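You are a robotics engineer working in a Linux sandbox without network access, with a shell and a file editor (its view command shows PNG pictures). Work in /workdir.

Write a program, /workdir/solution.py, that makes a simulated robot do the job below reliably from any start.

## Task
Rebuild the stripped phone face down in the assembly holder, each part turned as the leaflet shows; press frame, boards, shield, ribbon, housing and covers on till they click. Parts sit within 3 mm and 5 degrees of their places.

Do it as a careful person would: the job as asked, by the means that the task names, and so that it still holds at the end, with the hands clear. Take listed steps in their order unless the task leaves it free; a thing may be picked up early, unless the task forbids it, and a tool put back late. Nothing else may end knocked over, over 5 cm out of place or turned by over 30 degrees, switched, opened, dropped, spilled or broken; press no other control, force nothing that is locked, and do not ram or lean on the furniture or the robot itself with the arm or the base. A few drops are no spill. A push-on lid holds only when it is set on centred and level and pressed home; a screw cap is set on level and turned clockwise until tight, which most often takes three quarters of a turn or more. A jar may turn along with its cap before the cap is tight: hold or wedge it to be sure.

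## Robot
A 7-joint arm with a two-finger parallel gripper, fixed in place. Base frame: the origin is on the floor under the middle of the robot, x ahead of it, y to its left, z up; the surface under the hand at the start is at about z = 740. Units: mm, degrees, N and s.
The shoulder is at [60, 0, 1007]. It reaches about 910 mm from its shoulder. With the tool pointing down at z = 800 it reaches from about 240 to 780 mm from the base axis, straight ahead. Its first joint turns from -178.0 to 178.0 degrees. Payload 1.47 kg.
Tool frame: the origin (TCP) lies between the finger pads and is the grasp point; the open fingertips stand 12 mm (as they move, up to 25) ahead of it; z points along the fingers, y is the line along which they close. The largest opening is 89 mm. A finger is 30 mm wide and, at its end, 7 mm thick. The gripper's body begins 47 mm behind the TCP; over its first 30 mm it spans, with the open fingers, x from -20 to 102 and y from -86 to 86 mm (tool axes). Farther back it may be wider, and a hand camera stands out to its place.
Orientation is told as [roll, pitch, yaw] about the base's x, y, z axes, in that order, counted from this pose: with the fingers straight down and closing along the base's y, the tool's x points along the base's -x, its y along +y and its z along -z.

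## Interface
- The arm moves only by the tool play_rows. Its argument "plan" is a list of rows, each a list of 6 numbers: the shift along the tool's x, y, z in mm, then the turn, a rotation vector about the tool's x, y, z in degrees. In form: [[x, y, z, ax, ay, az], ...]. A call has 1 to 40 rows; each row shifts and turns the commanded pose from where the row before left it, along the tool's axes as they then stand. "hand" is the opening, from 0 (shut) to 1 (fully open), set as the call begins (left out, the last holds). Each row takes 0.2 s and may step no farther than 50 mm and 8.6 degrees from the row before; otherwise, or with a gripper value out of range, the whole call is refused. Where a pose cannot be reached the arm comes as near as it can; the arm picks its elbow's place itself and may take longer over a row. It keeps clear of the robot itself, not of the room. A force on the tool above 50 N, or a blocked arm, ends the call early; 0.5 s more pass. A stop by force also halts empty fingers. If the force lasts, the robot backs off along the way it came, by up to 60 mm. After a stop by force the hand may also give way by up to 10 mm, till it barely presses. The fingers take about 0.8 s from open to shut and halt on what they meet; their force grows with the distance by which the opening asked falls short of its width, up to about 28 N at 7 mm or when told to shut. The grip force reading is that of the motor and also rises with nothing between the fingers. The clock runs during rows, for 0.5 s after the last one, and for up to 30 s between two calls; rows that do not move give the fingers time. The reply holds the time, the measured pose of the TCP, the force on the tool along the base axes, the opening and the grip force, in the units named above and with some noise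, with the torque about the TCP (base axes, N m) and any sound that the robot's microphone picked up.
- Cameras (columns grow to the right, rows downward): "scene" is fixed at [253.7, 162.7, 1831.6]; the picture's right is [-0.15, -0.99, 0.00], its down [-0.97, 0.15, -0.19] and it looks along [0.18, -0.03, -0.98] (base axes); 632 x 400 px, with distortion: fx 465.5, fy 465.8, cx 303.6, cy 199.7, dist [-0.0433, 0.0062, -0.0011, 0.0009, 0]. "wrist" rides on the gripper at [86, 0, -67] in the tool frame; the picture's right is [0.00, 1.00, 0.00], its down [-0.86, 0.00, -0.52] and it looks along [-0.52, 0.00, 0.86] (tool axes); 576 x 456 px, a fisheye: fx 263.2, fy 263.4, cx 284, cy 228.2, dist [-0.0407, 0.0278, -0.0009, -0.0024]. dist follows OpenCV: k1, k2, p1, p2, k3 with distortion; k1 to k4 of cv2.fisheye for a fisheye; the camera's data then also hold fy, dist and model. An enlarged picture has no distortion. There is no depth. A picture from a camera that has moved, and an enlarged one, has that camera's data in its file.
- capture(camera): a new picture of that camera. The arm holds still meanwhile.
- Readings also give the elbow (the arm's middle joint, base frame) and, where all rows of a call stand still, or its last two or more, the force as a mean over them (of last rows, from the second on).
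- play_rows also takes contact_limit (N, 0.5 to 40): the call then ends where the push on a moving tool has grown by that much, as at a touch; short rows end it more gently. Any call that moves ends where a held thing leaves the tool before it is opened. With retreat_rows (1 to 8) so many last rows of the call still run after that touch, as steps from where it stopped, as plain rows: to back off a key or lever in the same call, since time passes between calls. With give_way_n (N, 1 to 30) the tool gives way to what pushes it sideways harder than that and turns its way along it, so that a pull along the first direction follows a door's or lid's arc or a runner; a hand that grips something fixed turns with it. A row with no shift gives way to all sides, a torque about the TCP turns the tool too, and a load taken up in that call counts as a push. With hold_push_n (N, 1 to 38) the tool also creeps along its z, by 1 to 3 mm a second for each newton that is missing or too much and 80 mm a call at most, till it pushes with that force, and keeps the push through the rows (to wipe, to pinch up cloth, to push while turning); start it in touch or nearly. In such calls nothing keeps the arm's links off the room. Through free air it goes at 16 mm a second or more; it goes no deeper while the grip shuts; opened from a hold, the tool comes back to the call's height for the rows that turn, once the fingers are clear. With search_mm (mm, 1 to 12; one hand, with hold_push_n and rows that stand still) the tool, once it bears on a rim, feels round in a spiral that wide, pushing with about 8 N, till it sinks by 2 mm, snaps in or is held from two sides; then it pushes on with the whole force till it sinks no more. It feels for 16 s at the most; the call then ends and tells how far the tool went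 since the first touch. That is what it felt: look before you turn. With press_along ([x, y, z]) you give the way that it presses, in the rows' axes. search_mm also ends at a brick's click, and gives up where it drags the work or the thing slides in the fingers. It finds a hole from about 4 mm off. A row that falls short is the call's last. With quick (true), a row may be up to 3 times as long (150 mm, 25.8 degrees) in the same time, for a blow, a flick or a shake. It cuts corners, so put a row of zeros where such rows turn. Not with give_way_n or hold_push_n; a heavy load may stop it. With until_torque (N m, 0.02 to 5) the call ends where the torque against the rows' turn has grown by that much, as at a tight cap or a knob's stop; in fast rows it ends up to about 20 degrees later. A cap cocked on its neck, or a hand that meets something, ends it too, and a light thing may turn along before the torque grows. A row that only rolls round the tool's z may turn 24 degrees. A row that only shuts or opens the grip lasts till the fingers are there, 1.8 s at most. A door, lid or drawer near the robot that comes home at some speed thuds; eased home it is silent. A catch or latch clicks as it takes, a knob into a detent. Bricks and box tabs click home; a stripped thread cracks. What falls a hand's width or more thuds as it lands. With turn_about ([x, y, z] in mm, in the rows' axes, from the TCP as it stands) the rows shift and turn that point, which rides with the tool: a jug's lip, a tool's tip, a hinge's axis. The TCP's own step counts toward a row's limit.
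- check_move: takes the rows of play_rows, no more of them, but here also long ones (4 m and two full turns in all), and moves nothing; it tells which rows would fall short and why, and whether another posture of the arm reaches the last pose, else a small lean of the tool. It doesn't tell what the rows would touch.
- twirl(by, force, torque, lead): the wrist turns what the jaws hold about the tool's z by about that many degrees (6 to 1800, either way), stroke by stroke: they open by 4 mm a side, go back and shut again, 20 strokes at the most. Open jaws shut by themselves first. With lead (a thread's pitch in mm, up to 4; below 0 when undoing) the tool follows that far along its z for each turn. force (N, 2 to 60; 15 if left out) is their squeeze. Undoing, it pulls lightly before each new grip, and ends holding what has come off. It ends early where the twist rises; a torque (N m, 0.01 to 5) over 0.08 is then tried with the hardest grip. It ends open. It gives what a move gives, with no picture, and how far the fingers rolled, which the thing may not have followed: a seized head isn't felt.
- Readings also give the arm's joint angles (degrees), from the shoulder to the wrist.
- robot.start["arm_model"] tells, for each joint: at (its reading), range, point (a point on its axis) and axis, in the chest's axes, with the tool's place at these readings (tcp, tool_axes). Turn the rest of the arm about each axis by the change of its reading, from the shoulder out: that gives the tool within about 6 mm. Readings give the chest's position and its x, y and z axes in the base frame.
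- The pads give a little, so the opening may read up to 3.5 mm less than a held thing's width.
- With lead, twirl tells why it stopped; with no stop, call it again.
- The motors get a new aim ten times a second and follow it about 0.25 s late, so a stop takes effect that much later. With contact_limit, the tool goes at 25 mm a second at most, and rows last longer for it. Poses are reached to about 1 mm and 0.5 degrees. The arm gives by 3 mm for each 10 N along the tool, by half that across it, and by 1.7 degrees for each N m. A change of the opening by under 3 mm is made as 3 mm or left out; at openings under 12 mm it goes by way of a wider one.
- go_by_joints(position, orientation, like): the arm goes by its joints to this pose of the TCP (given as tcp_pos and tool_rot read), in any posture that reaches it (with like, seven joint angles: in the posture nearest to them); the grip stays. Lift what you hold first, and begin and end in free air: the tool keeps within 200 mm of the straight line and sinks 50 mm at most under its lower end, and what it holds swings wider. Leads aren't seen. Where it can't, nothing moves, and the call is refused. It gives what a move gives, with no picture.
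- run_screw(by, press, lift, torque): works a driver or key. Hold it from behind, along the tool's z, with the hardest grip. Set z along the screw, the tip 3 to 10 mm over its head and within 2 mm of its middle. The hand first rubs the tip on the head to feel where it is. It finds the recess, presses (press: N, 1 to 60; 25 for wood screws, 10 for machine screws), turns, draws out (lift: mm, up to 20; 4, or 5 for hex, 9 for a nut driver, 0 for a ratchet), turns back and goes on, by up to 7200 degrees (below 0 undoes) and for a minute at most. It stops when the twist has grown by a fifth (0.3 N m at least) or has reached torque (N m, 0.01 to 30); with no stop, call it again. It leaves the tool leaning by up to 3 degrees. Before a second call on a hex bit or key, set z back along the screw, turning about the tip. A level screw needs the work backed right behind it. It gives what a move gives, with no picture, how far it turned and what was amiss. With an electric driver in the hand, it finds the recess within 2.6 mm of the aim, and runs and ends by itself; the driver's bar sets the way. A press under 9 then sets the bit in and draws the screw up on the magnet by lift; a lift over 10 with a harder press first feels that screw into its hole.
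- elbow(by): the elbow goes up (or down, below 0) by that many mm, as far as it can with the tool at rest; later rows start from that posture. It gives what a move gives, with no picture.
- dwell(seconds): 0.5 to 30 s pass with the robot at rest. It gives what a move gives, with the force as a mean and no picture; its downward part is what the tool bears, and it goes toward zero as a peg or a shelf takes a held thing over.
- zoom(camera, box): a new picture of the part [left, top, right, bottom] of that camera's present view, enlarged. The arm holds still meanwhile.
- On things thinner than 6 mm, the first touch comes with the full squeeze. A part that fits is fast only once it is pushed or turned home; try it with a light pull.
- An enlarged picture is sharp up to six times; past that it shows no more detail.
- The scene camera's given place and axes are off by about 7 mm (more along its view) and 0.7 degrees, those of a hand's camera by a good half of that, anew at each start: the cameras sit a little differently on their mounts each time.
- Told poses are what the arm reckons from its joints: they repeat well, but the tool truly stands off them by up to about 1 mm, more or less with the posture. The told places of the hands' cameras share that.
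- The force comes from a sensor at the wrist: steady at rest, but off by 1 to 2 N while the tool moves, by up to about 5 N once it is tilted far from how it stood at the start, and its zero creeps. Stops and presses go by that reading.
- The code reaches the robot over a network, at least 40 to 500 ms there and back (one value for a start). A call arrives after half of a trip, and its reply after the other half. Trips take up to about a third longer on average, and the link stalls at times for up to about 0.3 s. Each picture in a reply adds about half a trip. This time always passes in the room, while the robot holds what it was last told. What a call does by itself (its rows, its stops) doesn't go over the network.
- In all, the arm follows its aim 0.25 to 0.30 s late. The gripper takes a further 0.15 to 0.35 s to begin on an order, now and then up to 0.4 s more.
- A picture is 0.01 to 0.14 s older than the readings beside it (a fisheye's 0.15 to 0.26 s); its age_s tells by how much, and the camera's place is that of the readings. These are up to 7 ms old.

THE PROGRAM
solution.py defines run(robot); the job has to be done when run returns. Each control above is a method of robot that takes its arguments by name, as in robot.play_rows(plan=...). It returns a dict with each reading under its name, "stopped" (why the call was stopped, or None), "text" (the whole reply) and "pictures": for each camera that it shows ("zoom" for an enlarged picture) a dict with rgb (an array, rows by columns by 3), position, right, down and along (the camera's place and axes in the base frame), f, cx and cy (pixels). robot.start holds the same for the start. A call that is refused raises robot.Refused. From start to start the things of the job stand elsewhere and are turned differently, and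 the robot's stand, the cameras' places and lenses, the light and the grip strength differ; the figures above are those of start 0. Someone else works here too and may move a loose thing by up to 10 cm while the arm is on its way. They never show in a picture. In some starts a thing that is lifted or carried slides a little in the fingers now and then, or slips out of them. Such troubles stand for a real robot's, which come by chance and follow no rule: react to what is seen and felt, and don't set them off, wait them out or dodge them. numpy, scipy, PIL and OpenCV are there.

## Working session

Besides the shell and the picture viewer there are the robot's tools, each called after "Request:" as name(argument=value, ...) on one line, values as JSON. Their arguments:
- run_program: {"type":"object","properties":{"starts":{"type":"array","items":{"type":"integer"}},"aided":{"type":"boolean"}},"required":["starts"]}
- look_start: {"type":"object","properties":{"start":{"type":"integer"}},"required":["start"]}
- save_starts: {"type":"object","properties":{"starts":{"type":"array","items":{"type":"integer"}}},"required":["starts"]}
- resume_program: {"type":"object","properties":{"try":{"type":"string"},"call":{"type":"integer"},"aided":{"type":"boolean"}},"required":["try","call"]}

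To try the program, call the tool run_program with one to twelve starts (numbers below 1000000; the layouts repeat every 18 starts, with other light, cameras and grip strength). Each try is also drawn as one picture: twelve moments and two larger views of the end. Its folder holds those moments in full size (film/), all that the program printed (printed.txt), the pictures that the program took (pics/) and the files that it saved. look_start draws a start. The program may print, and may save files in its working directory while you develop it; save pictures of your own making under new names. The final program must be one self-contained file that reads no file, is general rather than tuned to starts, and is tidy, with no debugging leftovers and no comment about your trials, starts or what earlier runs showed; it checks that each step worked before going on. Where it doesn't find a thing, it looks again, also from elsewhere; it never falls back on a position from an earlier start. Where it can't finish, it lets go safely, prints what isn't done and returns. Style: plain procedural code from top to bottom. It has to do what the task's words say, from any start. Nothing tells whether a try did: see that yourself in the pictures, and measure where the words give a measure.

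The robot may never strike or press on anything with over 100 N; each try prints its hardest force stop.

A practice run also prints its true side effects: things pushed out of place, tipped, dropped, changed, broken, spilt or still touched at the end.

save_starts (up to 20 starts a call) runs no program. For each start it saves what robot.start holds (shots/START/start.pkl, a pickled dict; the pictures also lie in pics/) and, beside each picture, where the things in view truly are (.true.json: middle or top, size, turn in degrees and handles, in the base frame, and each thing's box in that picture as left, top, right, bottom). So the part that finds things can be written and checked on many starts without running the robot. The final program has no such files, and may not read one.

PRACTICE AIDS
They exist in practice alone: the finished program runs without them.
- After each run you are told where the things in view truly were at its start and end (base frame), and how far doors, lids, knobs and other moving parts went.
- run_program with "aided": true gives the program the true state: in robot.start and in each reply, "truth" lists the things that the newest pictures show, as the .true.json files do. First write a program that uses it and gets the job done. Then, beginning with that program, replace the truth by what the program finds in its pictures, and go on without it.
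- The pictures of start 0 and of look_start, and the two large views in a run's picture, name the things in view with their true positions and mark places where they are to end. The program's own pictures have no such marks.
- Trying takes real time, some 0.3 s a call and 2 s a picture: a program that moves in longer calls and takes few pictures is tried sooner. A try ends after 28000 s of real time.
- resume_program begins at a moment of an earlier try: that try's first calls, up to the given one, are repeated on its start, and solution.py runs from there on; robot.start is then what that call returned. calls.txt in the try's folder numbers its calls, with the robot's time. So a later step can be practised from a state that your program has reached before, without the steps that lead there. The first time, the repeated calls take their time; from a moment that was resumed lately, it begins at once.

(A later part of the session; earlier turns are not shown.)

```bash
cd /workdir; cat src/d_vision.py src/e_survey.py
```

```text
def blot(job, view, frame, xs, ys, zs):
    """Marks what a block hides in the picture."""
    pixels = np.clip(project(job, view, apply(frame, corners(xs, ys, zs))), -2e4, 2e4)
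    cv2.fillConvexPoly(view.free, cv2.convexHull(pixels.astype(np.int32)), 0)


def blot_hand(job, view):
    view.free = np.ones(view.rgb.shape[:2], np.uint8)
    half, hand = view.opening / 2, view.hand @ pose(job.midline, 0, -lead(view.opening))
    for side in (-1, 1):
        blot(job, view, hand, side * np.array([half - 0.6, half + 8.5]), (-16, 14), (0, 42))
        blot(job, view, hand, side * np.array([half + 5, half + 16]), (-12, 12), (16, 42))
    view.free[max(0, int(view.centre[1] + view.f * np.tan(np.radians(26)))):] = 0


# ---------------------------------------------------------------- finding a part roughly

def trace(outline, step):
    """Points along a rounded outline, and the outward normals there."""
    radius, inner = outline.radius, outline.half - outline.radius
    points, normals = [], []
    for quarter in range(4):
        normal = np.array([np.cos(quarter * np.pi / 2), np.sin(quarter * np.pi / 2)]).round()
        along = np.array([-normal[1], normal[0]])
        half = max(abs(along) @ inner - 0.2, 0)
        count = int(np.ceil(2 * half / step))
        for share in (np.arange(count) + 0.5) / max(count, 1):
            points.append(normal * (abs(normal) @ inner + radius) + along * half * (2 * share - 1))
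            normals.append(normal)
        count = int(np.ceil(np.pi / 2 * radius / step)) if radius > 0.7 or not inner.any() else 0
        for angle in (quarter + (np.arange(count) + 0.5) / max(count, 1)) * np.pi / 2:
            normals.append(np.array([np.cos(angle), np.sin(angle)]))
            points.append(inner * (normal + along) + radius * normals[-1])
    return np.array(points) + outline.middle, np.array(normals)


def edge_model(outlines, step):
    """Rows of point, normal, the side from which it shows (0 for any) and the outline's number."""
    rows = []
    for number, outline in enumerate(outlines):
        points, normals = trace(outline, step)
        feet = [(outline.z - abs(outline.wall), np.sign(outline.wall))] if outline.wall else []
        for z, side in [(outline.z, 0)] + feet:
            fill = np.ones((len(points), 1))
            rows.append(np.hstack([points, z * fill, normals, 0 * fill, side * fill, number * fill]))
    return np.vstack(rows)


def depth_inside(outline, points):
    """How far the points lie inside an outline (below 0 outside it)."""
    beyond = np.abs(points[..., :2] - outline.middle) - outline.half + outline.radius
    return outline.radius - np.linalg.norm(np.maximum(beyond, 0), axis=-1) - np.minimum(beyond.max(-1), 0)


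def colour_model(thing, blur):
    """Points spread over a part's top, and the colours that they should show."""
    across = [np.linspace(-half + blur, half - blur, 23) for half in thing.size[:2] / 2]
    points = corners(*across, [0])
    colours, solid = np.zeros((len(points), 3)), depth_inside(thing.outlines[0], points) > 0.9 * blur
    for outline in thing.outlines:
        depth = depth_inside(outline, points)
        if outline.colour is None:
            solid &= depth < -blur
        else:
            cover = np.clip(0.5 + depth / blur / 2, 0, 1)[:, None]
            colours = colours * (1 - cover) + cover * outline.colour
            points[depth > 0, 2] = outline.z
    return points[solid], colours[solid]


def likeness(seen, wanted):
    """How alike two lists of colours are (1 at the most), whatever the exposure."""
    def features(colours):
        red, green, blue = (colours / (colours.mean() + 25)).T
        shade = (red + green + blue) / 3
        return np.r_[shade - shade.mean(), red - green, blue - green]

    a, b, noise = features(seen.astype(float)), features(wanted), len(seen) * 0.13 ** 2
    return (a @ b + noise) / np.sqrt((a @ a + noise) * (b @ b + noise))


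def facing(model, eye):
    """Which of the model's points show from an eye, given in the model's frame."""
    toward = eye - model[:, :3]
    slope = (toward * model[:, 3:6]).sum(1) / toward[:, 2]
    return (model[:, 6] == 0) | (slope * model[:, 6] > 0.3)


def plan_view(job, views, plane, half, scale, sharp=False):
    """The plane seen from above: its colours, and a field of the directions of its edges."""
    size = (2 * np.ceil(np.array(half) * scale)).astype(int) + 1
    to_plane = np.array([[1, 0, -(size[0] // 2)], [0, 1, -(size[1] // 2)], [0, 0, scale]])
    colours = np.zeros((size[1], size[0], 3), np.uint8)
    field = np.zeros((size[1], size[0], 2), np.float32)
    best = np.zeros((size[1], size[0]), np.float32)
    for view in views:
        local = inverse(camera_pose(job, view)) @ plane
        pinhole = np.array([[view.f, 0, view.centre[0]], [0, view.f, view.centre[1]], [0, 0, 1]])
        warp = pinhole @ local[:3, [0, 1, 3]] @ to_plane
        flags = cv2.INTER_LINEAR | cv2.WARP_INVERSE_MAP
        blur = max(0.3, 0.4 * view.f / max(local[2, 3], 50) / scale)
        rgb = cv2.warpPerspective(cv2.GaussianBlur(view.rgb, (0, 0), blur), warp, tuple(size), flags=flags,
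                                  borderMode=cv2.BORDER_REPLICATE)
        inside = cv2.distanceTransform(np.pad(view.free, 1), cv2.DIST_L1, 3)[1:-1, 1:-1]
        inside = cv2.warpPerspective(inside, warp, tuple(size), flags=flags)
        shade = cv2.GaussianBlur(np.log(rgb.astype(np.float32) + 40), (0, 0), 0.7)
        gx, gy = cv2.Sobel(shade, -1, 1, 0, scale=0.125), cv2.Sobel(shade, -1, 0, 1, scale=0.125)
        xx, yy, xy = (gx * gx).sum(2), (gy * gy).sum(2), (gx * gy).sum(2)
        strongest = (cv2.dilate(xx + yy, np.ones((3, 3))) if sharp else xx + yy) + 0.03 ** 2
        better = inside > best
        field[better] = (np.dstack([xx - yy, 2 * xy]) / strongest[..., None])[better]
        colours[better], best[better] = rgb[better], inside[better]
    return colours, field, best > 0


def search(job, views, thing, plane, reach, swing, scale, count=1):
    """The best matches (score, pose) of a part within reach (mm) and swing (degrees) of a pose."""
    radius = np.linalg.norm(thing.size[:2]) / 2
    margin = int(np.ceil((radius + 5) * scale))
    near, sharp = np.max(reach) < 60, np.max(reach) < 2
    colours, field, seen = plan_view(job, views, plane, np.ones(2) * reach + margin / scale, scale, sharp)
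    eye = apply(inverse(plane), camera_pose(job, views[0])[:3, 3])

    def cells_of(points):
        flat = points[:, :2] + (points[:, :2] - eye[:2]) * points[:, 2:] / (eye[2] - points[:, 2:])
        return np.round(flat * scale).astype(int)

    model = edge_model([o for o in thing.outlines if o.half.min() * scale > 1.4 and (near or o.z < 4)], 0.7 / scale)
    swing = min(swing, thing.period / 2)
    steps = int(np.ceil(2 * swing / np.degrees((1.0 if sharp else 1.8) / (radius * scale))))
    best, best_yaw = np.float32(-1), 0.0
    for yaw in ((np.arange(steps) + 0.5) / steps * 2 - 1) * swing:
        turned = pose(yaw=yaw)
        shown = model[facing(model, apply(inverse(turned), eye)) & (near | (model[:, 6] == 0))]
        cells = np.clip(cells_of(apply(turned, shown[:, :3])) + margin, 0, 2 * margin)
        nx, ny, _ = apply(turned, shown[:, 3:6]).T
        number = shown[:, 7].astype(int)
        weights = np.bincount(number)[number] ** -0.3
        template = np.zeros((2 * margin + 1, 2 * margin + 1, 2), np.float32)
        np.add.at(template, (cells[:, 1], cells[:, 0]),
                  np.c_[nx * nx - ny * ny, 2 * nx * ny] * (weights / weights.sum())[:, None])
        score = cv2.matchTemplate(field, template, cv2.TM_CCORR)
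        best, best_yaw = np.maximum(best, score), np.where(score > best, yaw, best_yaw)
    peaks = np.argwhere(best >= cv2.dilate(best, np.ones((3 if near else margin // 6 * 2 + 3,) * 2)))
    spots, wanted = colour_model(thing, max(0.5, 1.1 / scale))
    found = []
    for row, column in peaks[np.argsort(-best[tuple(peaks.T)])[:300]]:
        x, y = (np.array([column, row]) - np.array(best.shape[::-1]) // 2) / scale
        local = pose(x, y, 0, best_yaw[row, column])
        limit = np.array(seen.shape[::-1]) - 1
        cells = tuple(np.clip(cells_of(apply(local, spots)) + limit // 2, 0, limit).T[::-1])
        shown = seen[cells]
        if shown.mean() > 0.15:
            score = best[row, column] / max(shown.mean(), 0.7) * likeness(colours[cells][shown], wanted[shown])
            found.append((score, plane @ local))
    return sorted(found, key=lambda match: -match[0])[:count]


def spot(job, view, thing, guess, reach, swing):
    """The best match (score, pose) near a guess, to a fraction of a millimetre."""
    radius = np.linalg.norm(thing.size[:2]) / 2
    stages = [(1.8, max(1.0, 60 / radius), min(5.0, 240 / radius))]
    if reach > 2:
        stages.insert(0, (reach, swing, min(3.0, 70 / radius)))
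    score = 0.0
    for reach, swing, scale in stages:
        matches = search(job, [view], thing, guess, reach, swing, scale)
        if not matches:
            return 0.0, guess
        score, guess = max(score, matches[0][0]), matches[0][1]
    return score, guess


# ---------------------------------------------------------------- measuring a part closely

def find_edges(job, view, model, frame, reach):
    """Looks across each edge of the model for the picture's edge, within reach (mm).

    Returns the model rows that should show, whether each was found, and for each the pixel where
    it lies, the direction across it, and the pixels to a millimetre in that direction.
    """
    model = model[facing(model, apply(inverse(frame), camera_pose(job, view)[:3, 3]))]
    pixels = project(job, view, apply(frame, model[:, :3]))
    cells = np.round(pixels).astype(int)
    inside = ((cells > 3) & (cells < np.array(view.free.shape[::-1]) - 4)).all(1)
    inside[inside] = view.free[cells[inside, 1], cells[inside, 0]] > 0
    model, pixels = model[inside], pixels[inside]
    if not len(model):
        return model, np.zeros(0, bool), pixels, pixels, np.zeros(0)
    along = project(job, view, apply(frame, model[:, :3] + 0.1 * np.cross([0, 0, 1], model[:, 3:6]))) - pixels
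    along /= np.linalg.norm(along, axis=1)[:, None]
    across = np.c_[along[:, 1], -along[:, 0]]
    outward = project(job, view, apply(frame, model[:, :3] + 0.1 * model[:, 3:6])) - pixels
    scale = np.abs((outward * across).sum(1)) / 0.1
    span = int(np.ceil(2 * reach * np.median(scale))) + 8
    offsets = np.arange(-span, span + 1) / 2
    spots = (pixels[:, None, None] + across[:, None, None] * offsets[:, None, None]
             + along[:, None, None] * np.array([-2.0, -1, 0, 1, 2])[:, None])
    spots = spots.reshape(len(model), -1, 2).astype(np.float32)
    profile = cv2.remap(view.rgb.astype(np.float32), spots[..., 0], spots[..., 1], cv2.INTER_LINEAR,
                        borderMode=cv2.BORDER_REPLICATE).reshape(len(model), -1, 5, 3).mean(2)
    rise = np.linalg.norm(profile[:, 6:] + profile[:, 5:-1] + profile[:, 4:-2]
                          - profile[:, 2:-4] - profile[:, 1:-5] - profile[:, :-6], axis=2) / 3
    before, middle, after, offsets = rise[:, :-2], rise[:, 1:-1], rise[:, 2:], offsets[4:-4]
    width = np.maximum(reach * scale, 1.2)[:, None]
    least = np.clip(0.12 * profile.mean((1, 2)), 2.5, 8)[:, None]
    merit = (np.sqrt(middle) * (middle >= np.maximum(before, after)) * (middle > least)
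             * np.exp(-(offsets / width) ** 2) * (np.abs(offsets) < 1.2 * width))
    pick = np.arange(len(model)), merit.argmax(1)
    curve = np.minimum(before[pick] - 2 * middle[pick] + after[pick], -1e-6)
    offset = offsets[pick[1]] + np.clip(0.25 * (before[pick] - after[pick]) / curve, -0.5, 0.5)
    return model, merit[pick] > 0, pixels + across * offset[:, None], across, scale


def misfit(job, view, frame, edges):
    """How far the found edges lie from the model (mm), and how that varies with part and camera."""
    model, found, pixels, across, scale = (item[edges[1]] for item in edges)
    to_camera = inverse(camera_pose(job, view)) @ frame
    local = apply(to_camera, model[:, :3])
    rays = local[:, :2] / local[:, 2:]
    error = ((pixels - view.centre - view.f * rays) * across).sum(1) / scale
    slope = np.c_[across, -(across * rays).sum(1)] * (view.f / local[:, 2] / scale)[:, None]
    own = slope @ to_camera[:3, :3]
    return error, np.c_[own, np.cross(model[:, :3], own)], -np.c_[slope, np.cross(local, slope)]


def refine(job, views, outlines, guess, spread, reach=0.8):
    """Fits a pose to the pictures. spread tells how far off the guess may be, along and about its axes.

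    Returns the pose and the share of the model's edges that the pictures bear out.
    """
    model = edge_model(outlines, np.clip(sum(o.half.sum() for o in outlines) / 150, 0.25, 1.2))
    prior = np.r_[spread[:3], np.radians(spread[3:])] ** -2.0
    frame, share = guess, 0.0
    for width in np.geomspace(reach, 0.3, 5):
        edges = [find_edges(job, view, model, frame, width) for view in views]
        for _ in range(4):
            fits = [misfit(job, view, frame, found) for view, found in zip(views, edges)]
            error, slopes = np.concatenate([fit[0] for fit in fits]), np.vstack([fit[1] for fit in fits])
            if len(error) < 12:
                return guess, 0.0
            weights = 1 / (1 + (error / (0.4 * width)) ** 2) * min(1, 60 / len(error)) / (0.2 * width) ** 2
            drift = inverse(guess) @ frame
            pull = prior * np.r_[drift[:3, 3], turn_of(drift)]
            step = np.linalg.solve(slopes.T * weights @ slopes + np.diag(prior), slopes.T @ (weights * error) - pull)
            frame = frame @ nudge(step)
        share = (np.abs(error - slopes @ step) < 0.25).sum() / sum(len(found[0]) for found in edges)
    return frame, share


# ---------------------------------------------------------------- the lie of the land

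def overview(job, bearing):
    """Looks at a sector of the table from high up."""
    move(job, at_height(level(job.aim), max(job.aim[2, 3], TABLE + 150)),
         from_polar(bearing, 480, 0, TABLE + 330) @ pose(pitch=13), rest=2, opening=FULL_OPENING)
    ground = from_polar(bearing, 0, 0, TABLE + 15)
    tiles = [((-240, 5), (500, 770)), ((-5, 240), (500, 770)), ((-170, 5), (230, 510)), ((-5, 170), (230, 510))]
    views = [look(job, apply(ground, corners(xs, ys, [0]))) for xs, ys in tiles]
    job.sectors[bearing] = [view for view in views if view]


def search_scale(thing):
    return np.clip(44 / np.linalg.norm(thing.size[:2]), 0.46, 1.6)


def candidates(job, thing, z, count):
    """Where a part may lie, by the overviews, the likeliest first."""
    found = []
    for bearing, views in job.sectors.items():
        found += search(job, views, thing, from_polar(bearing, 510, 0, z), (250, 280), 180, search_scale(thing), count)
    kept = []
    for score, frame in sorted(found, key=lambda match: -match[0]):
        if apart(frame, job.holder) < 520 and polar(frame)[1] > 200 and all(apart(frame, other) > 15 for _, other in kept):
            kept.append((score, frame))
    return kept[:count]


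def find_holder(job):
    """Sweeps the table till the holder shows, and then covers the rests on both its sides."""
    best = (0.0, None)
    for bearing in (0, 32, 64, -32, 96, -64):
        overview(job, bearing)
        plane = from_polar(bearing, 510, 0, TABLE + 10)
        best = max([best] + search(job, job.sectors[bearing], HOLDER, plane, (250, 280), 180, 0.4),
                   key=lambda match: match[0])
        if best[0] > 0.5:
            break
    if best[0] < 0.3:
        raise Trouble("the assembly holder wasn't found")
    job.holder = best[1]
    for bearing in (32, 64, 96, 0, -32, -64):
        if bearing not in job.sectors and abs(bearing - polar(job.holder)[0]) < 60:
            overview(job, bearing)


def overviews(job):
    return [view for sector in job.sectors.values() for view in sector]


def table_map(job, plane, half, scale):
    """Where in a plane the overviews show the bare green table, and where they show anything."""
    colours, _, seen = plan_view(job, overviews(job), plane, (half, half), scale)
    red, green, blue = np.moveaxis(colours.astype(float), 2, 0)
    return seen & (green > 1.2 * red) & (green > 0.98 * blue), seen


def find_leaflet(job):
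    """Finds the foot of the leaflet, which leans back behind the holder, and blots out its drawings."""
    half, scale = 600, 0.25
    plane = at_height(level(job.holder), TABLE)
    bare, seen = table_map(job, plane, half, scale)
    paper = np.where(bare, -1, seen).astype(np.float32)
    y, x = np.mgrid[-45:46:4, -242:243:4]
    template = np.where((np.abs(x) < 210) & (y > 0), 1.0, -1.0 * (y < 12) * (y > -25)).astype(np.float32)
    middle, best = half * scale, (-np.inf, None)
    for yaw in np.arange(-50, 50.1, 1.5):
        turned = cv2.warpAffine(paper, cv2.getRotationMatrix2D((middle, middle), yaw, 1), paper.shape[::-1])
        score = cv2.filter2D(turned, -1, template, borderType=cv2.BORDER_CONSTANT) / np.abs(template).sum()
        score[:int(middle + 95 * scale)] = -1
        _, top, _, (column, row) = cv2.minMaxLoc(score)
        if top > best[0]:
            best = top, pose(yaw=yaw) @ pose((column - middle) / scale, (row - middle) / scale)
    job.leaflet = plane @ best[1] @ pose(pitch=60) if best[0] > 0.5 else None
    return best[0]


def hide_leaflet(job, views):
    for view in views if job.leaflet is not None else ():
        blot(job, view, job.leaflet, (-215, 215), (8, 305), [0])


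def clear_of_leaflet(job, hand, opening=FULL_OPENING):
    if job.leaflet is None:
        return True
    body = np.vstack([corners((-35, 35), (104,), (45, 110)), corners((-88, 88), (-25, 25), (45, 110)),
                      corners((-opening / 2 - 10, opening / 2 + 10), (-15, 15), [-25])])
    x, y, z = apply(inverse(job.leaflet) @ hand, body).T
    return not ((np.abs(x) < 235) & (y < 325) & (z < 12)).any()


def calibrate(job):
    """Finds how the wrist camera truly sits on the hand, from views of the holder all round."""
    facing_out = yaw_of(job.holder) - polar(job.holder)[0] + 90
    views, frames = [], []
    for x, y, z, twist in ((0, -70, 170, 0), (45, -45, 125, 0), (20, -20, 140, -80), (-45, -45, 125, 0),
                           (-20, -20, 140, 80)):
        hand = level(job.holder) @ pose(x, y, z, twist - wrap(facing_out))
        if not clear_of_leaflet(job, hand):
            hand = raised(hand, 60)
        move(job, hand, rest=4)
        view = look(job, apply(job.holder, corners((-62, 62), (-100, 100), [0])))
        tries = [spot(job, view, HOLDER, raised(job.holder, dz), 20, 6) for dz in ((0,) if views else (-9, -3, 3, 9))]
        frame = max(tries, key=lambda match: match[0])[1]
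        frame, _ = refine(job, [view], HOLDER.outlines, frame, (5, 5, 8, 1.5, 1.5, 3), 3.0)
        frame, share = refine(job, [view], HOLDER.outlines, frame, (5, 5, 8, 1.5, 1.5, 3))
        if share > 0.45:
            views.append(view)
            frames.append(frame)
            job.holder = frame
    if len(views) < 3:
        raise Trouble("the holder couldn't be measured")
    match_readings(job, views)
    job.log("bias", job.bias, job.nominal, [(v.told @ inverse(job.nominal))[:3, 3] - v.reading[:3, 3] - job.bias for v in views])
    model = edge_model(HOLDER.outlines, 1.2)
    edges = [find_edges(job, view, model, frame, 0.4) for view, frame in zip(views, frames)]
    for width in (3, 3, 1, 1, 0.3, 0.3, 0.2, 0.2):
        fits = [misfit(job, view, job.holder, found) for view, found in zip(views, edges)]
        error, slopes = np.concatenate([f[0] for f in fits]), np.vstack([np.c_[f[1], f[2]] for f in fits])
        weights = 1 / (1 + (error / width) ** 2)
        error, weights = np.r_[error, TABLE + HOLDER.size[2] - job.holder[2, 3]], np.r_[weights, 100]
        slopes = np.vstack([slopes, np.eye(12)[2]])
        step = np.linalg.solve(slopes.T * weights @ slopes + 1e-2 * np.eye(12), slopes.T @ (weights * error))
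        job.holder, job.mount = job.holder @ nudge(step[:6]), job.mount @ nudge(step[6:])
    job.log("calib", np.median(np.abs(error)), job.mount, job.holder, views=views, frame=job.holder, thing=HOLDER)


def feel_height(job):
    """Touches the holder's pad, and so ties the heights that the camera sees to the fingertips."""
    pad = raised(level(job.holder), PAD_HEIGHT)
    above = pad @ pose(z=lead(12))
    move(job, raised(above, 40), opening=12)
    move(job, raised(above, 8), rest=3)
    if touch(job, raised(above, -30)) is None:
        raise Trouble("the holder's pad wasn't felt")
    offset = job.hand[2, 3] - lead(job.opening) - pad[2, 3]
    job.holder = raised(job.holder, offset)
    job.mount = inverse(job.nominal) @ pose(z=offset) @ job.nominal @ job.mount
    job.phone = raised(job.holder, PAD_HEIGHT)
    move(job, raised(above, 45))
    return offset


def covers(thing, frame, point, margin=0.0):
    """Whether a part that lies at this pose comes within margin of the point, seen from above."""
    return depth_inside(thing.outlines[0], apply(inverse(level(frame)), point)) > -margin


def list_guesses(job, thing, matches):
    """Notes where a part may lie. A match that may be a detail of a larger thing counts less."""
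    larger = [(HOLDER, job.holder)] + [pair for pair in loose_parts(job, thing.name) if area(pair[0]) > area(thing)]
    matches = [(score * (0.6 if any(covers(*other, frame[:3, 3]) for other in larger) else 1.0), frame)
               for score, frame in matches]
    matches.sort(key=lambda match: -match[0])
    job.scores[thing.name] = matches[0][0] if matches else 0.0
    job.guesses[thing.name] = [frame for score, frame in matches[:4] if score > max(0.15, 0.35 * matches[0][0])]
    job.log("guesses", thing.name, [(round(float(s), 2), *f[:2, 3].round().tolist(), round(yaw_of(f))) for s, f in matches[:4]])


def survey(job):
    take_posture(job, from_polar(0, 480, 0, TABLE + 330))
    find_holder(job)
    find_leaflet(job)
    calibrate(job)
    job.log("felt", feel_height(job), job.mount, job.holder)
    job.log("leaflet", find_leaflet(job), job.leaflet)
    hide_leaflet(job, overviews(job))
    job.bearings = sorted(job.sectors)
    for thing in sorted((stage.part for stage in STAGES), key=area, reverse=True):
        list_guesses(job, thing, candidates(job, thing, TABLE + PEDESTAL_HEIGHT + thing.size[2], 6))
```

```bash
cd /workdir; sed -n 1,330p src/f_handle.py
```

```text
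# ---------------------------------------------------------------- getting about

def reachable(job, hand, opening=FULL_OPENING):
    _, radius, twist = polar(hand)
    wrist = polar(hand @ pose(z=190))[1]
    return min(radius, wrist) > 215 and wrist < 716 and abs(twist) < 150 and clear_of_leaflet(job, hand, opening)


def travel(job, target, **options):
    """Goes to the target by way of a height that clears the holder's pins, and round the leaflet."""
    height = max(TABLE + 68, min(job.aim[2, 3], target[2, 3]))
    start, end = (at_height(frame, max(frame[2, 3], height)) for frame in (job.aim, target))
    stops = [start, end]
    middle = (np.array(polar(start)) + polar(end)) / 2
    for inward in (40, 80, 120, 160):
        if all(clear_of_leaflet(job, frame) for a, b in zip(stops, stops[1:]) for frame in path(a, b, 20, 8)[1:-1]):
            break
        stops = [start, from_polar(middle[0], np.clip(middle[1] - inward, 260, 690), middle[2], height), end]
    stops = stops[int(start[2, 3] == job.aim[2, 3]):] + [target] * int(end[2, 3] != target[2, 3])
    if not move(job, *stops, rest=4, **options):
        return False
    drift = inverse(job.aim) @ job.hand
    job.aim = job.aim @ nudge(np.r_[0.6 * drift[:3, 3], 0.3 * turn_of(drift)])
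    return True


def rise(job, by):
    return move(job, raised(job.aim, by), step=6, rest=0)


def settle(job, target, point, tolerance):
    """Brings a point that rides with the hand onto its place, to a tolerance in x, y, z and yaw.

    The arm halts up to half a millimetre off and skips smaller steps, so it goes out and back
    along each axis that is off, and comes down afresh, till the readings agree.
    """
    tilt = inverse(level(target)) @ target
    for attempt in range(24):
        error = np.r_[apply(target, point) - apply(job.hand, point), wrap(yaw_of(target) - yaw_of(job.hand))]
        off = np.abs(error) > np.array(tolerance) * (1 + attempt / 20)
        if not off.any():
            break
        x, y, z, yaw = np.r_[job.aim[:3, 3], yaw_of(job.aim)] + off * error * np.where(np.abs(error) > 0.8, 1, 0.25)
        swing = 2.2 + attempt * 0.37 % 0.9
        dx, dy, _, turn = off * swing * (-1) ** attempt
        stops = [pose(x + dx, y + dy, z + swing, yaw + turn / 2), pose(x, y, z + swing, yaw), pose(x, y, z, yaw)]
        if not move(job, *[stop @ tilt for stop in stops], rest=0):
            return False
    job.log("settle", attempt, error)
    return True


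def set_opening(job, opening):
    return move(job, rest=5, opening=opening)


# ---------------------------------------------------------------- room for the fingers

def seat_of(job, stage):
    return job.phone @ stage.seat


def loose_parts(job, name):
    """The other parts that are still to be fitted, with their likeliest poses."""
    return [(other.part, job.guesses[other.part.name][0]) for other in STAGES
            if other.part.name != name and other not in job.placed and job.guesses.get(other.part.name)]


def obstacles(job, stage):
    """The things, with their poses, that the fingers have to miss when they handle a part."""
    fitted = [(other.part, seat_of(job, other)) for other in job.placed]
    return [(HOLDER, job.holder)] + fitted + job.pedestals + loose_parts(job, stage.part.name)


def heights(things, points):
    """The height of the tallest thing at each point."""
    tallest = np.full(len(points), TABLE)
    for thing, frame in things:
        if np.linalg.norm(points[:, :2] - frame[:2, 3], axis=1).min() < np.linalg.norm(thing.size[:2]) / 2:
            local, height = apply(inverse(level(frame)), points), np.full(len(points), -np.inf)
            for outline in thing.outlines + thing.studs:
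                height[depth_inside(outline, local) > 0] = outline.z if outline.colour else -np.inf
            tallest = np.maximum(tallest, frame[2, 3] + height)
    return tallest


def footprint(tips, width, opening, length=32):
    """Points under the fingertips, as they move between width and opening."""
    across = np.arange(width / 2 - 0.2, opening / 2 + 8, 0.7)
    return apply(tips, corners(np.r_[-across, across], np.linspace(-length / 2, length / 2, 27), [0]))


def floor_under(things, tips, width, opening):
    """How low the fingertips can go before they, or the knuckles beside them, meet something."""
    knuckles = heights(things, footprint(tips, width + 14, opening + 20, 26)).max()
    return max(heights(things, footprint(tips, width, opening)).max(), knuckles - KNUCKLE_HEIGHT)


def release_opening(width):
    return max(width + 3.5, 12.2)


def release_height(job, stage, tips, width):
    """How high over its seat a part has to be let go for the fingertips to clear its neighbours."""
    tips = seat_of(job, stage) @ tips
    return floor_under(obstacles(job, stage), tips, width, release_opening(width)) + 0.5 - tips[2, 3]


def grips(job, stage, frame):
    """The ways to take a part that lies at this pose, the best first.

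    Each has the fingertips' pose in the part's frame and the width between them, and tells whether
    the part can be set onto its seat in that grip. A leaning hand reaches farther.
    """
    thing, things = stage.part, obstacles(job, stage)
    on_table = frame[2, 3] - thing.size[2] < TABLE + 2.5
    ground = TABLE if on_table else TABLE + REST_HEIGHT
    bare = table_map(job, at_height(frame, TABLE + REST_HEIGHT), 130, 1)[0] if on_table else np.ones((261, 261))
    options = []
    for turn in (0, 180, 90, 270):
        width, length = thing.size[:2][::1 if turn % 180 == 0 else -1]
        limit = max(14, length // 2 - 18)
        stances = [(shift, 0) for shift in np.arange(-limit, limit + 1)] + [(13, 20), (13, 35), (13, 45)]
        for shift, lean in stances if width < 75 else ():
            flat = pose(yaw=turn) @ pose(0, shift)
            depth = min(stage.depth, frame[2, 3] - max(ground, floor_under(things, frame @ flat, width, width + 7)) - 0.3)
            tips = flat @ pose(0, -15, -depth, pitch=lean) @ pose(0, 15)
            hand = tips @ pose(z=lead(width))
            if depth < 2.2 or not reachable(job, frame @ hand, width + 7):
                continue
            lift = release_height(job, stage, tips, width)
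            direct = lean == 0 and lift < 8.5 and reachable(job, seat_of(job, stage) @ hand)
            columns, rows, _ = (footprint(flat, width + 4, width + 7) + 130.5).astype(int).T
            failures = sum(np.abs(other - frame @ tips)[:2] @ [8, 8, 0, 1] @ [1, 1] < 6 for other in job.failed_grips)
            cost = ((max(lift, 0) if direct else 20) + 2 * (stage.depth - depth) + (0, 1, 2, 1)[turn // 90] + lean
                    + 0.06 * abs(shift) + 0.6 * max(0, abs(shift) - limit + 6)
                    + 60 * (1 - bare[rows, columns].mean()) + 30 * failures)
            options.append(SimpleNamespace(tips=tips, width=width, depth=depth, lift=lift, direct=direct, cost=cost))
    return sorted(options, key=lambda option: option.cost)


# ---------------------------------------------------------------- looking at a part

def look_at(job, thing, frame, margin):
    half = thing.size[:2] / 2 + margin
    return look(job, apply(frame, corners((-half[0], half[0]), (-half[1], half[1]), [0])))


def crossing(job, views, frames):
    """The point nearest to the lines of sight from the cameras through these poses."""
    normal, right = np.zeros((3, 3)), np.zeros(3)
    for view, frame in zip(views, frames):
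        ray = frame[:3, 3] - camera_pose(job, view)[:3, 3]
        across = np.eye(3) - np.outer(ray, ray) / (ray @ ray)
        normal, right = normal + across, right + across @ frame[:3, 3]
    return np.linalg.solve(normal, right)


def view_from(job, thing, frame, margin, height, twists):
    """A picture of a thing from over it, at the first twist of the hand that will do, or None."""
    bearing, radius, _ = polar(frame)
    foot = from_polar(bearing, max(radius, 245), 0, max(frame[2, 3], TABLE + 16))
    foot = foot @ pose(pitch=np.clip((radius - 690) / 4, 0, 35))
    for higher in (0, 40, 80):
        for twist in twists:
            hand = foot @ pose(z=height + higher, yaw=twist)
            if reachable(job, hand):
                travel(job, hand, opening=FULL_OPENING)
                return look_at(job, thing, frame, margin)
    return None


def upright(job, thing, frame):
    """Of the poses in which a part looks the same, the one that is turned most like the phone."""
    turn = yaw_of(frame) - yaw_of(job.phone)
    return frame @ pose(yaw=wrap(turn, thing.period) - turn)


def is_small(thing):
    return thing.size.max() < 20


def sight(job, thing, guess, reach, swing):
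    """Measures a part near a guess, from two sides. Returns its pose, or None where it isn't there."""
    guess = upright(job, thing, guess)
    twist = np.clip(polar(guess)[2], -80, 80)
    side = -1 if twist > 0 else 1
    views, frames, best = [], [], 0.0
    for height, turns in ((65, (70, -70, 110)), (50, (0, -30, -60))):
        view = view_from(job, thing, guess, reach, height, twist + side * np.array(turns))
        if view is None:
            return None
        score, guess = spot(job, view, thing, level(guess), reach, swing)
        job.log("spot", thing.name, score, guess)
        if score < 0.1:
            return None
        views.append(view)
        frames.append(guess)
        reach, swing, best = min(reach, 14), min(swing, 10), max(best, score)
    guess[:3, 3] = crossing(job, views, frames)
    frames = [spot(job, view, thing, guess, 1.8, 3)[1] for view in views]
    guess = frames[1]
    guess[:3, 3] = crossing(job, views, frames)
    flat, flat_share = refine(job, views, thing.outlines, guess, (3, 3, 3, 0.2, 0.2, 5))
    frame, share = refine(job, views, thing.outlines, flat, (3, 3, 3, 8, 8, 5))
    job.log("sight", thing.name, flat_share, flat, share, frame, views=views, frame=frame, thing=thing)
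    if flat_share > share - 0.05:
        frame, share = flat, flat_share
    within_other = any(covers(other, place, frame[:3, 3]) and frame[2, 3] - thing.size[2] < place[2, 3] - 2.5
                       for other, place in loose_parts(job, thing.name) if area(other) > 2 * area(thing))
    if share < 0.5 or best < (0.33 if is_small(thing) else 0.2) or within_other:
        return None
    job.views = views
    return upright(job, thing, frame)


def see_held(job, stage, held, spread):
    """Measures how a part sits in the hand, which may differ from held by spread (mm along y and z).

    Returns its pose in the hand's frame, or None.
    """
    thing = stage.part
    view = look_at(job, thing, job.hand @ held, 7)
    guess, eye = view.hand @ held, camera_pose(job, view)[:3, 3]
    ray = apply(inverse(view.hand), spot(job, view, thing, guess, 5, 2)[1][:3, 3]) - apply(inverse(view.hand), eye)
    fixed = 1 + np.argmin(spread)
    found = held.copy()
    found[:3, 3] = apply(inverse(view.hand), eye) + ray * (held[fixed, 3] - apply(inverse(view.hand), eye)[fixed]) / ray[fixed]
    along = np.abs(held[:3, :3].T @ np.r_[1, spread])
    fits = [refine(job, [view], thing.outlines, view.hand @ start, (*along, 1.5, 1.5, 0.3)) for start in (held, found)]
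    frame, share = max(fits, key=lambda fit: fit[1])
    job.log("held", thing.name, fits[0][1], fits[1][1], inverse(view.hand) @ frame, views=[view], frame=frame, thing=thing)
    return inverse(view.hand) @ frame if share > 0.5 else None


def fit_phone(job, stage, views, place):
    """Measures anew where the phone lies, by the thing on which a part (now at place) is aligned."""
    stack = [(HOLDER, pose(z=-PAD_HEIGHT))] + [(other.part, other.seat) for other in job.placed]
    first = [thing.name for thing, _ in stack].index(stage.on.name)
    for thing, frame in [(thing, job.phone @ seat) for thing, seat in stack[first + 1:]] + [(stage.part, place)]:
        half = thing.size[:2] / 2 + 0.9
        for view in views:
            blot(job, view, frame, (-half[0], half[0]), (-half[1], half[1]), (-thing.size[2], 0.3))
    guess, spread = job.phone @ stack[first][1], (1, 1, 0.02, 0.02, 0.02, 0.3)
    fits = [refine(job, views, stage.on.outlines, guess @ pose(*start), spread)
            for start in corners((0, -1.2, 1.2), (0, -1.2, 1.2), [0])]
    frame, share = max(fits, key=lambda fit: fit[1] - 0.02 * apart(fit[0], guess))
    before = seat_of(job, stage)
    if share > 0.4:
        job.phone = frame @ inverse(stack[first][1])
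    job.log("base", stage.on.name, fits[0][1], share, inverse(before) @ seat_of(job, stage), views=views, frame=frame, thing=stage.on)


# ---------------------------------------------------------------- handling a part

def reach_down(job, hand, grip):
    """Lowers the open fingers round a part. Returns the hand's pose there, or None where they can't."""
    tips = (hand @ pose(z=-lead(grip.width)))[2, 3]
    if not travel(job, raised(hand, max(8 + grip.depth, TABLE + 34 - tips)), opening=grip.width + 7):
        return None
    stop = touch(job, hand, 2.0, 3.0)
    short = 0.0 if stop is None else max(0.0, stop + 0.5 - hand[2, 3])
    if short: job.log("SHORT", short, grip.depth)
    if grip.depth - short < 2.0 or not settle(job, raised(hand, short), (0, 0, -lead(grip.width)), (0.7, 0.9, 0.25, 9)):
        return None
    return at_height(hand, job.hand[2, 3])


def pick(job, stage, frame, grip):
    """Takes a part by its sides. Returns its pose in the hand's frame, or None."""
    job.log("grip", grip.tips, grip.direct, grip.cost)
    hand = reach_down(job, frame @ grip.tips @ pose(-job.midline, 0, lead(grip.width)), grip)
    if hand is not None:
        set_opening(job, max(grip.width - 12, 0))
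        job.log("gripped", job.opening, job.reply["finger_force"], job.reply["ft_force"])
        held = inverse(hand) @ frame if is_holding(job, grip) else None
        if held is not None and grip.direct:
            held = see_held(job, stage, held, (3, 0.05))
        if held is not None:
            job.grip = grip
            if abs(frame[2, 3] - stage.part.size[2] - TABLE - PEDESTAL_HEIGHT) < 1.5 and not lies_on_something(job, stage, frame):
                job.pedestals.append((stage.part, at_height(frame, TABLE + PEDESTAL_HEIGHT)))
            return held
        set_opening(job, grip.width + 7)
    job.log("NOPICK", job.reply["stopped"])
    job.failed_grips.append(frame @ grip.tips)
    rise(job, 15)
    return None


def is_holding(job, grip):
    return grip.width - 4.5 < job.opening < grip.width + 2.5


def let_go(job):
    set_opening(job, release_opening(job.grip.width))
    job.grip = None
    rise(job, 18)


def carry(job, stage, held, target):
    """Takes the held part to a pose of the hand. Where it slips out, notes where to look for it."""
    if move(job, raised(job.aim, 8), step=4, rest=0) and travel(job, target, step=35):
        return True
    job.guesses[stage.part.name] = [at_height(level(job.hand @ held), TABLE + 12)]
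    move(job, rest=5)
    job.log("LOST", stage.part.name, job.hand, job.opening)
    if is_holding(job, job.grip):
        raise Trouble(f"the arm was stopped while it carried the {stage.part.name}")
    job.grip = None
    return False


def place(job, stage, held):
    """Sets the held part onto its seat and lets go."""
    between_pins = stage.on is HOLDER
    over = level(seat_of(job, stage)) @ inverse(level(held))
    if not carry(job, stage, held, over @ pose(0, 0 if between_pins else -14, 24)):
        return
    seen = see_held(job, stage, held, (0.05, 3))
    if seen is not None:
        if abs(seen[2, 3] - held[2, 3]) > 0.5: job.log("SLID", stage.part.name, inverse(held) @ seen)
        held, job.midline = seen, seen[0, 3]
    view = look_at(job, stage.part, seat_of(job, stage), 30 if between_pins else 22)
    fit_phone(job, stage, [view], view.hand @ held)
    seat = level(seat_of(job, stage))
    deeper = held[2, 3] + lead(job.grip.width) - job.grip.depth
    lift = max(job.grip.lift + deeper, 1.5 if stage.press else 0.4)
```

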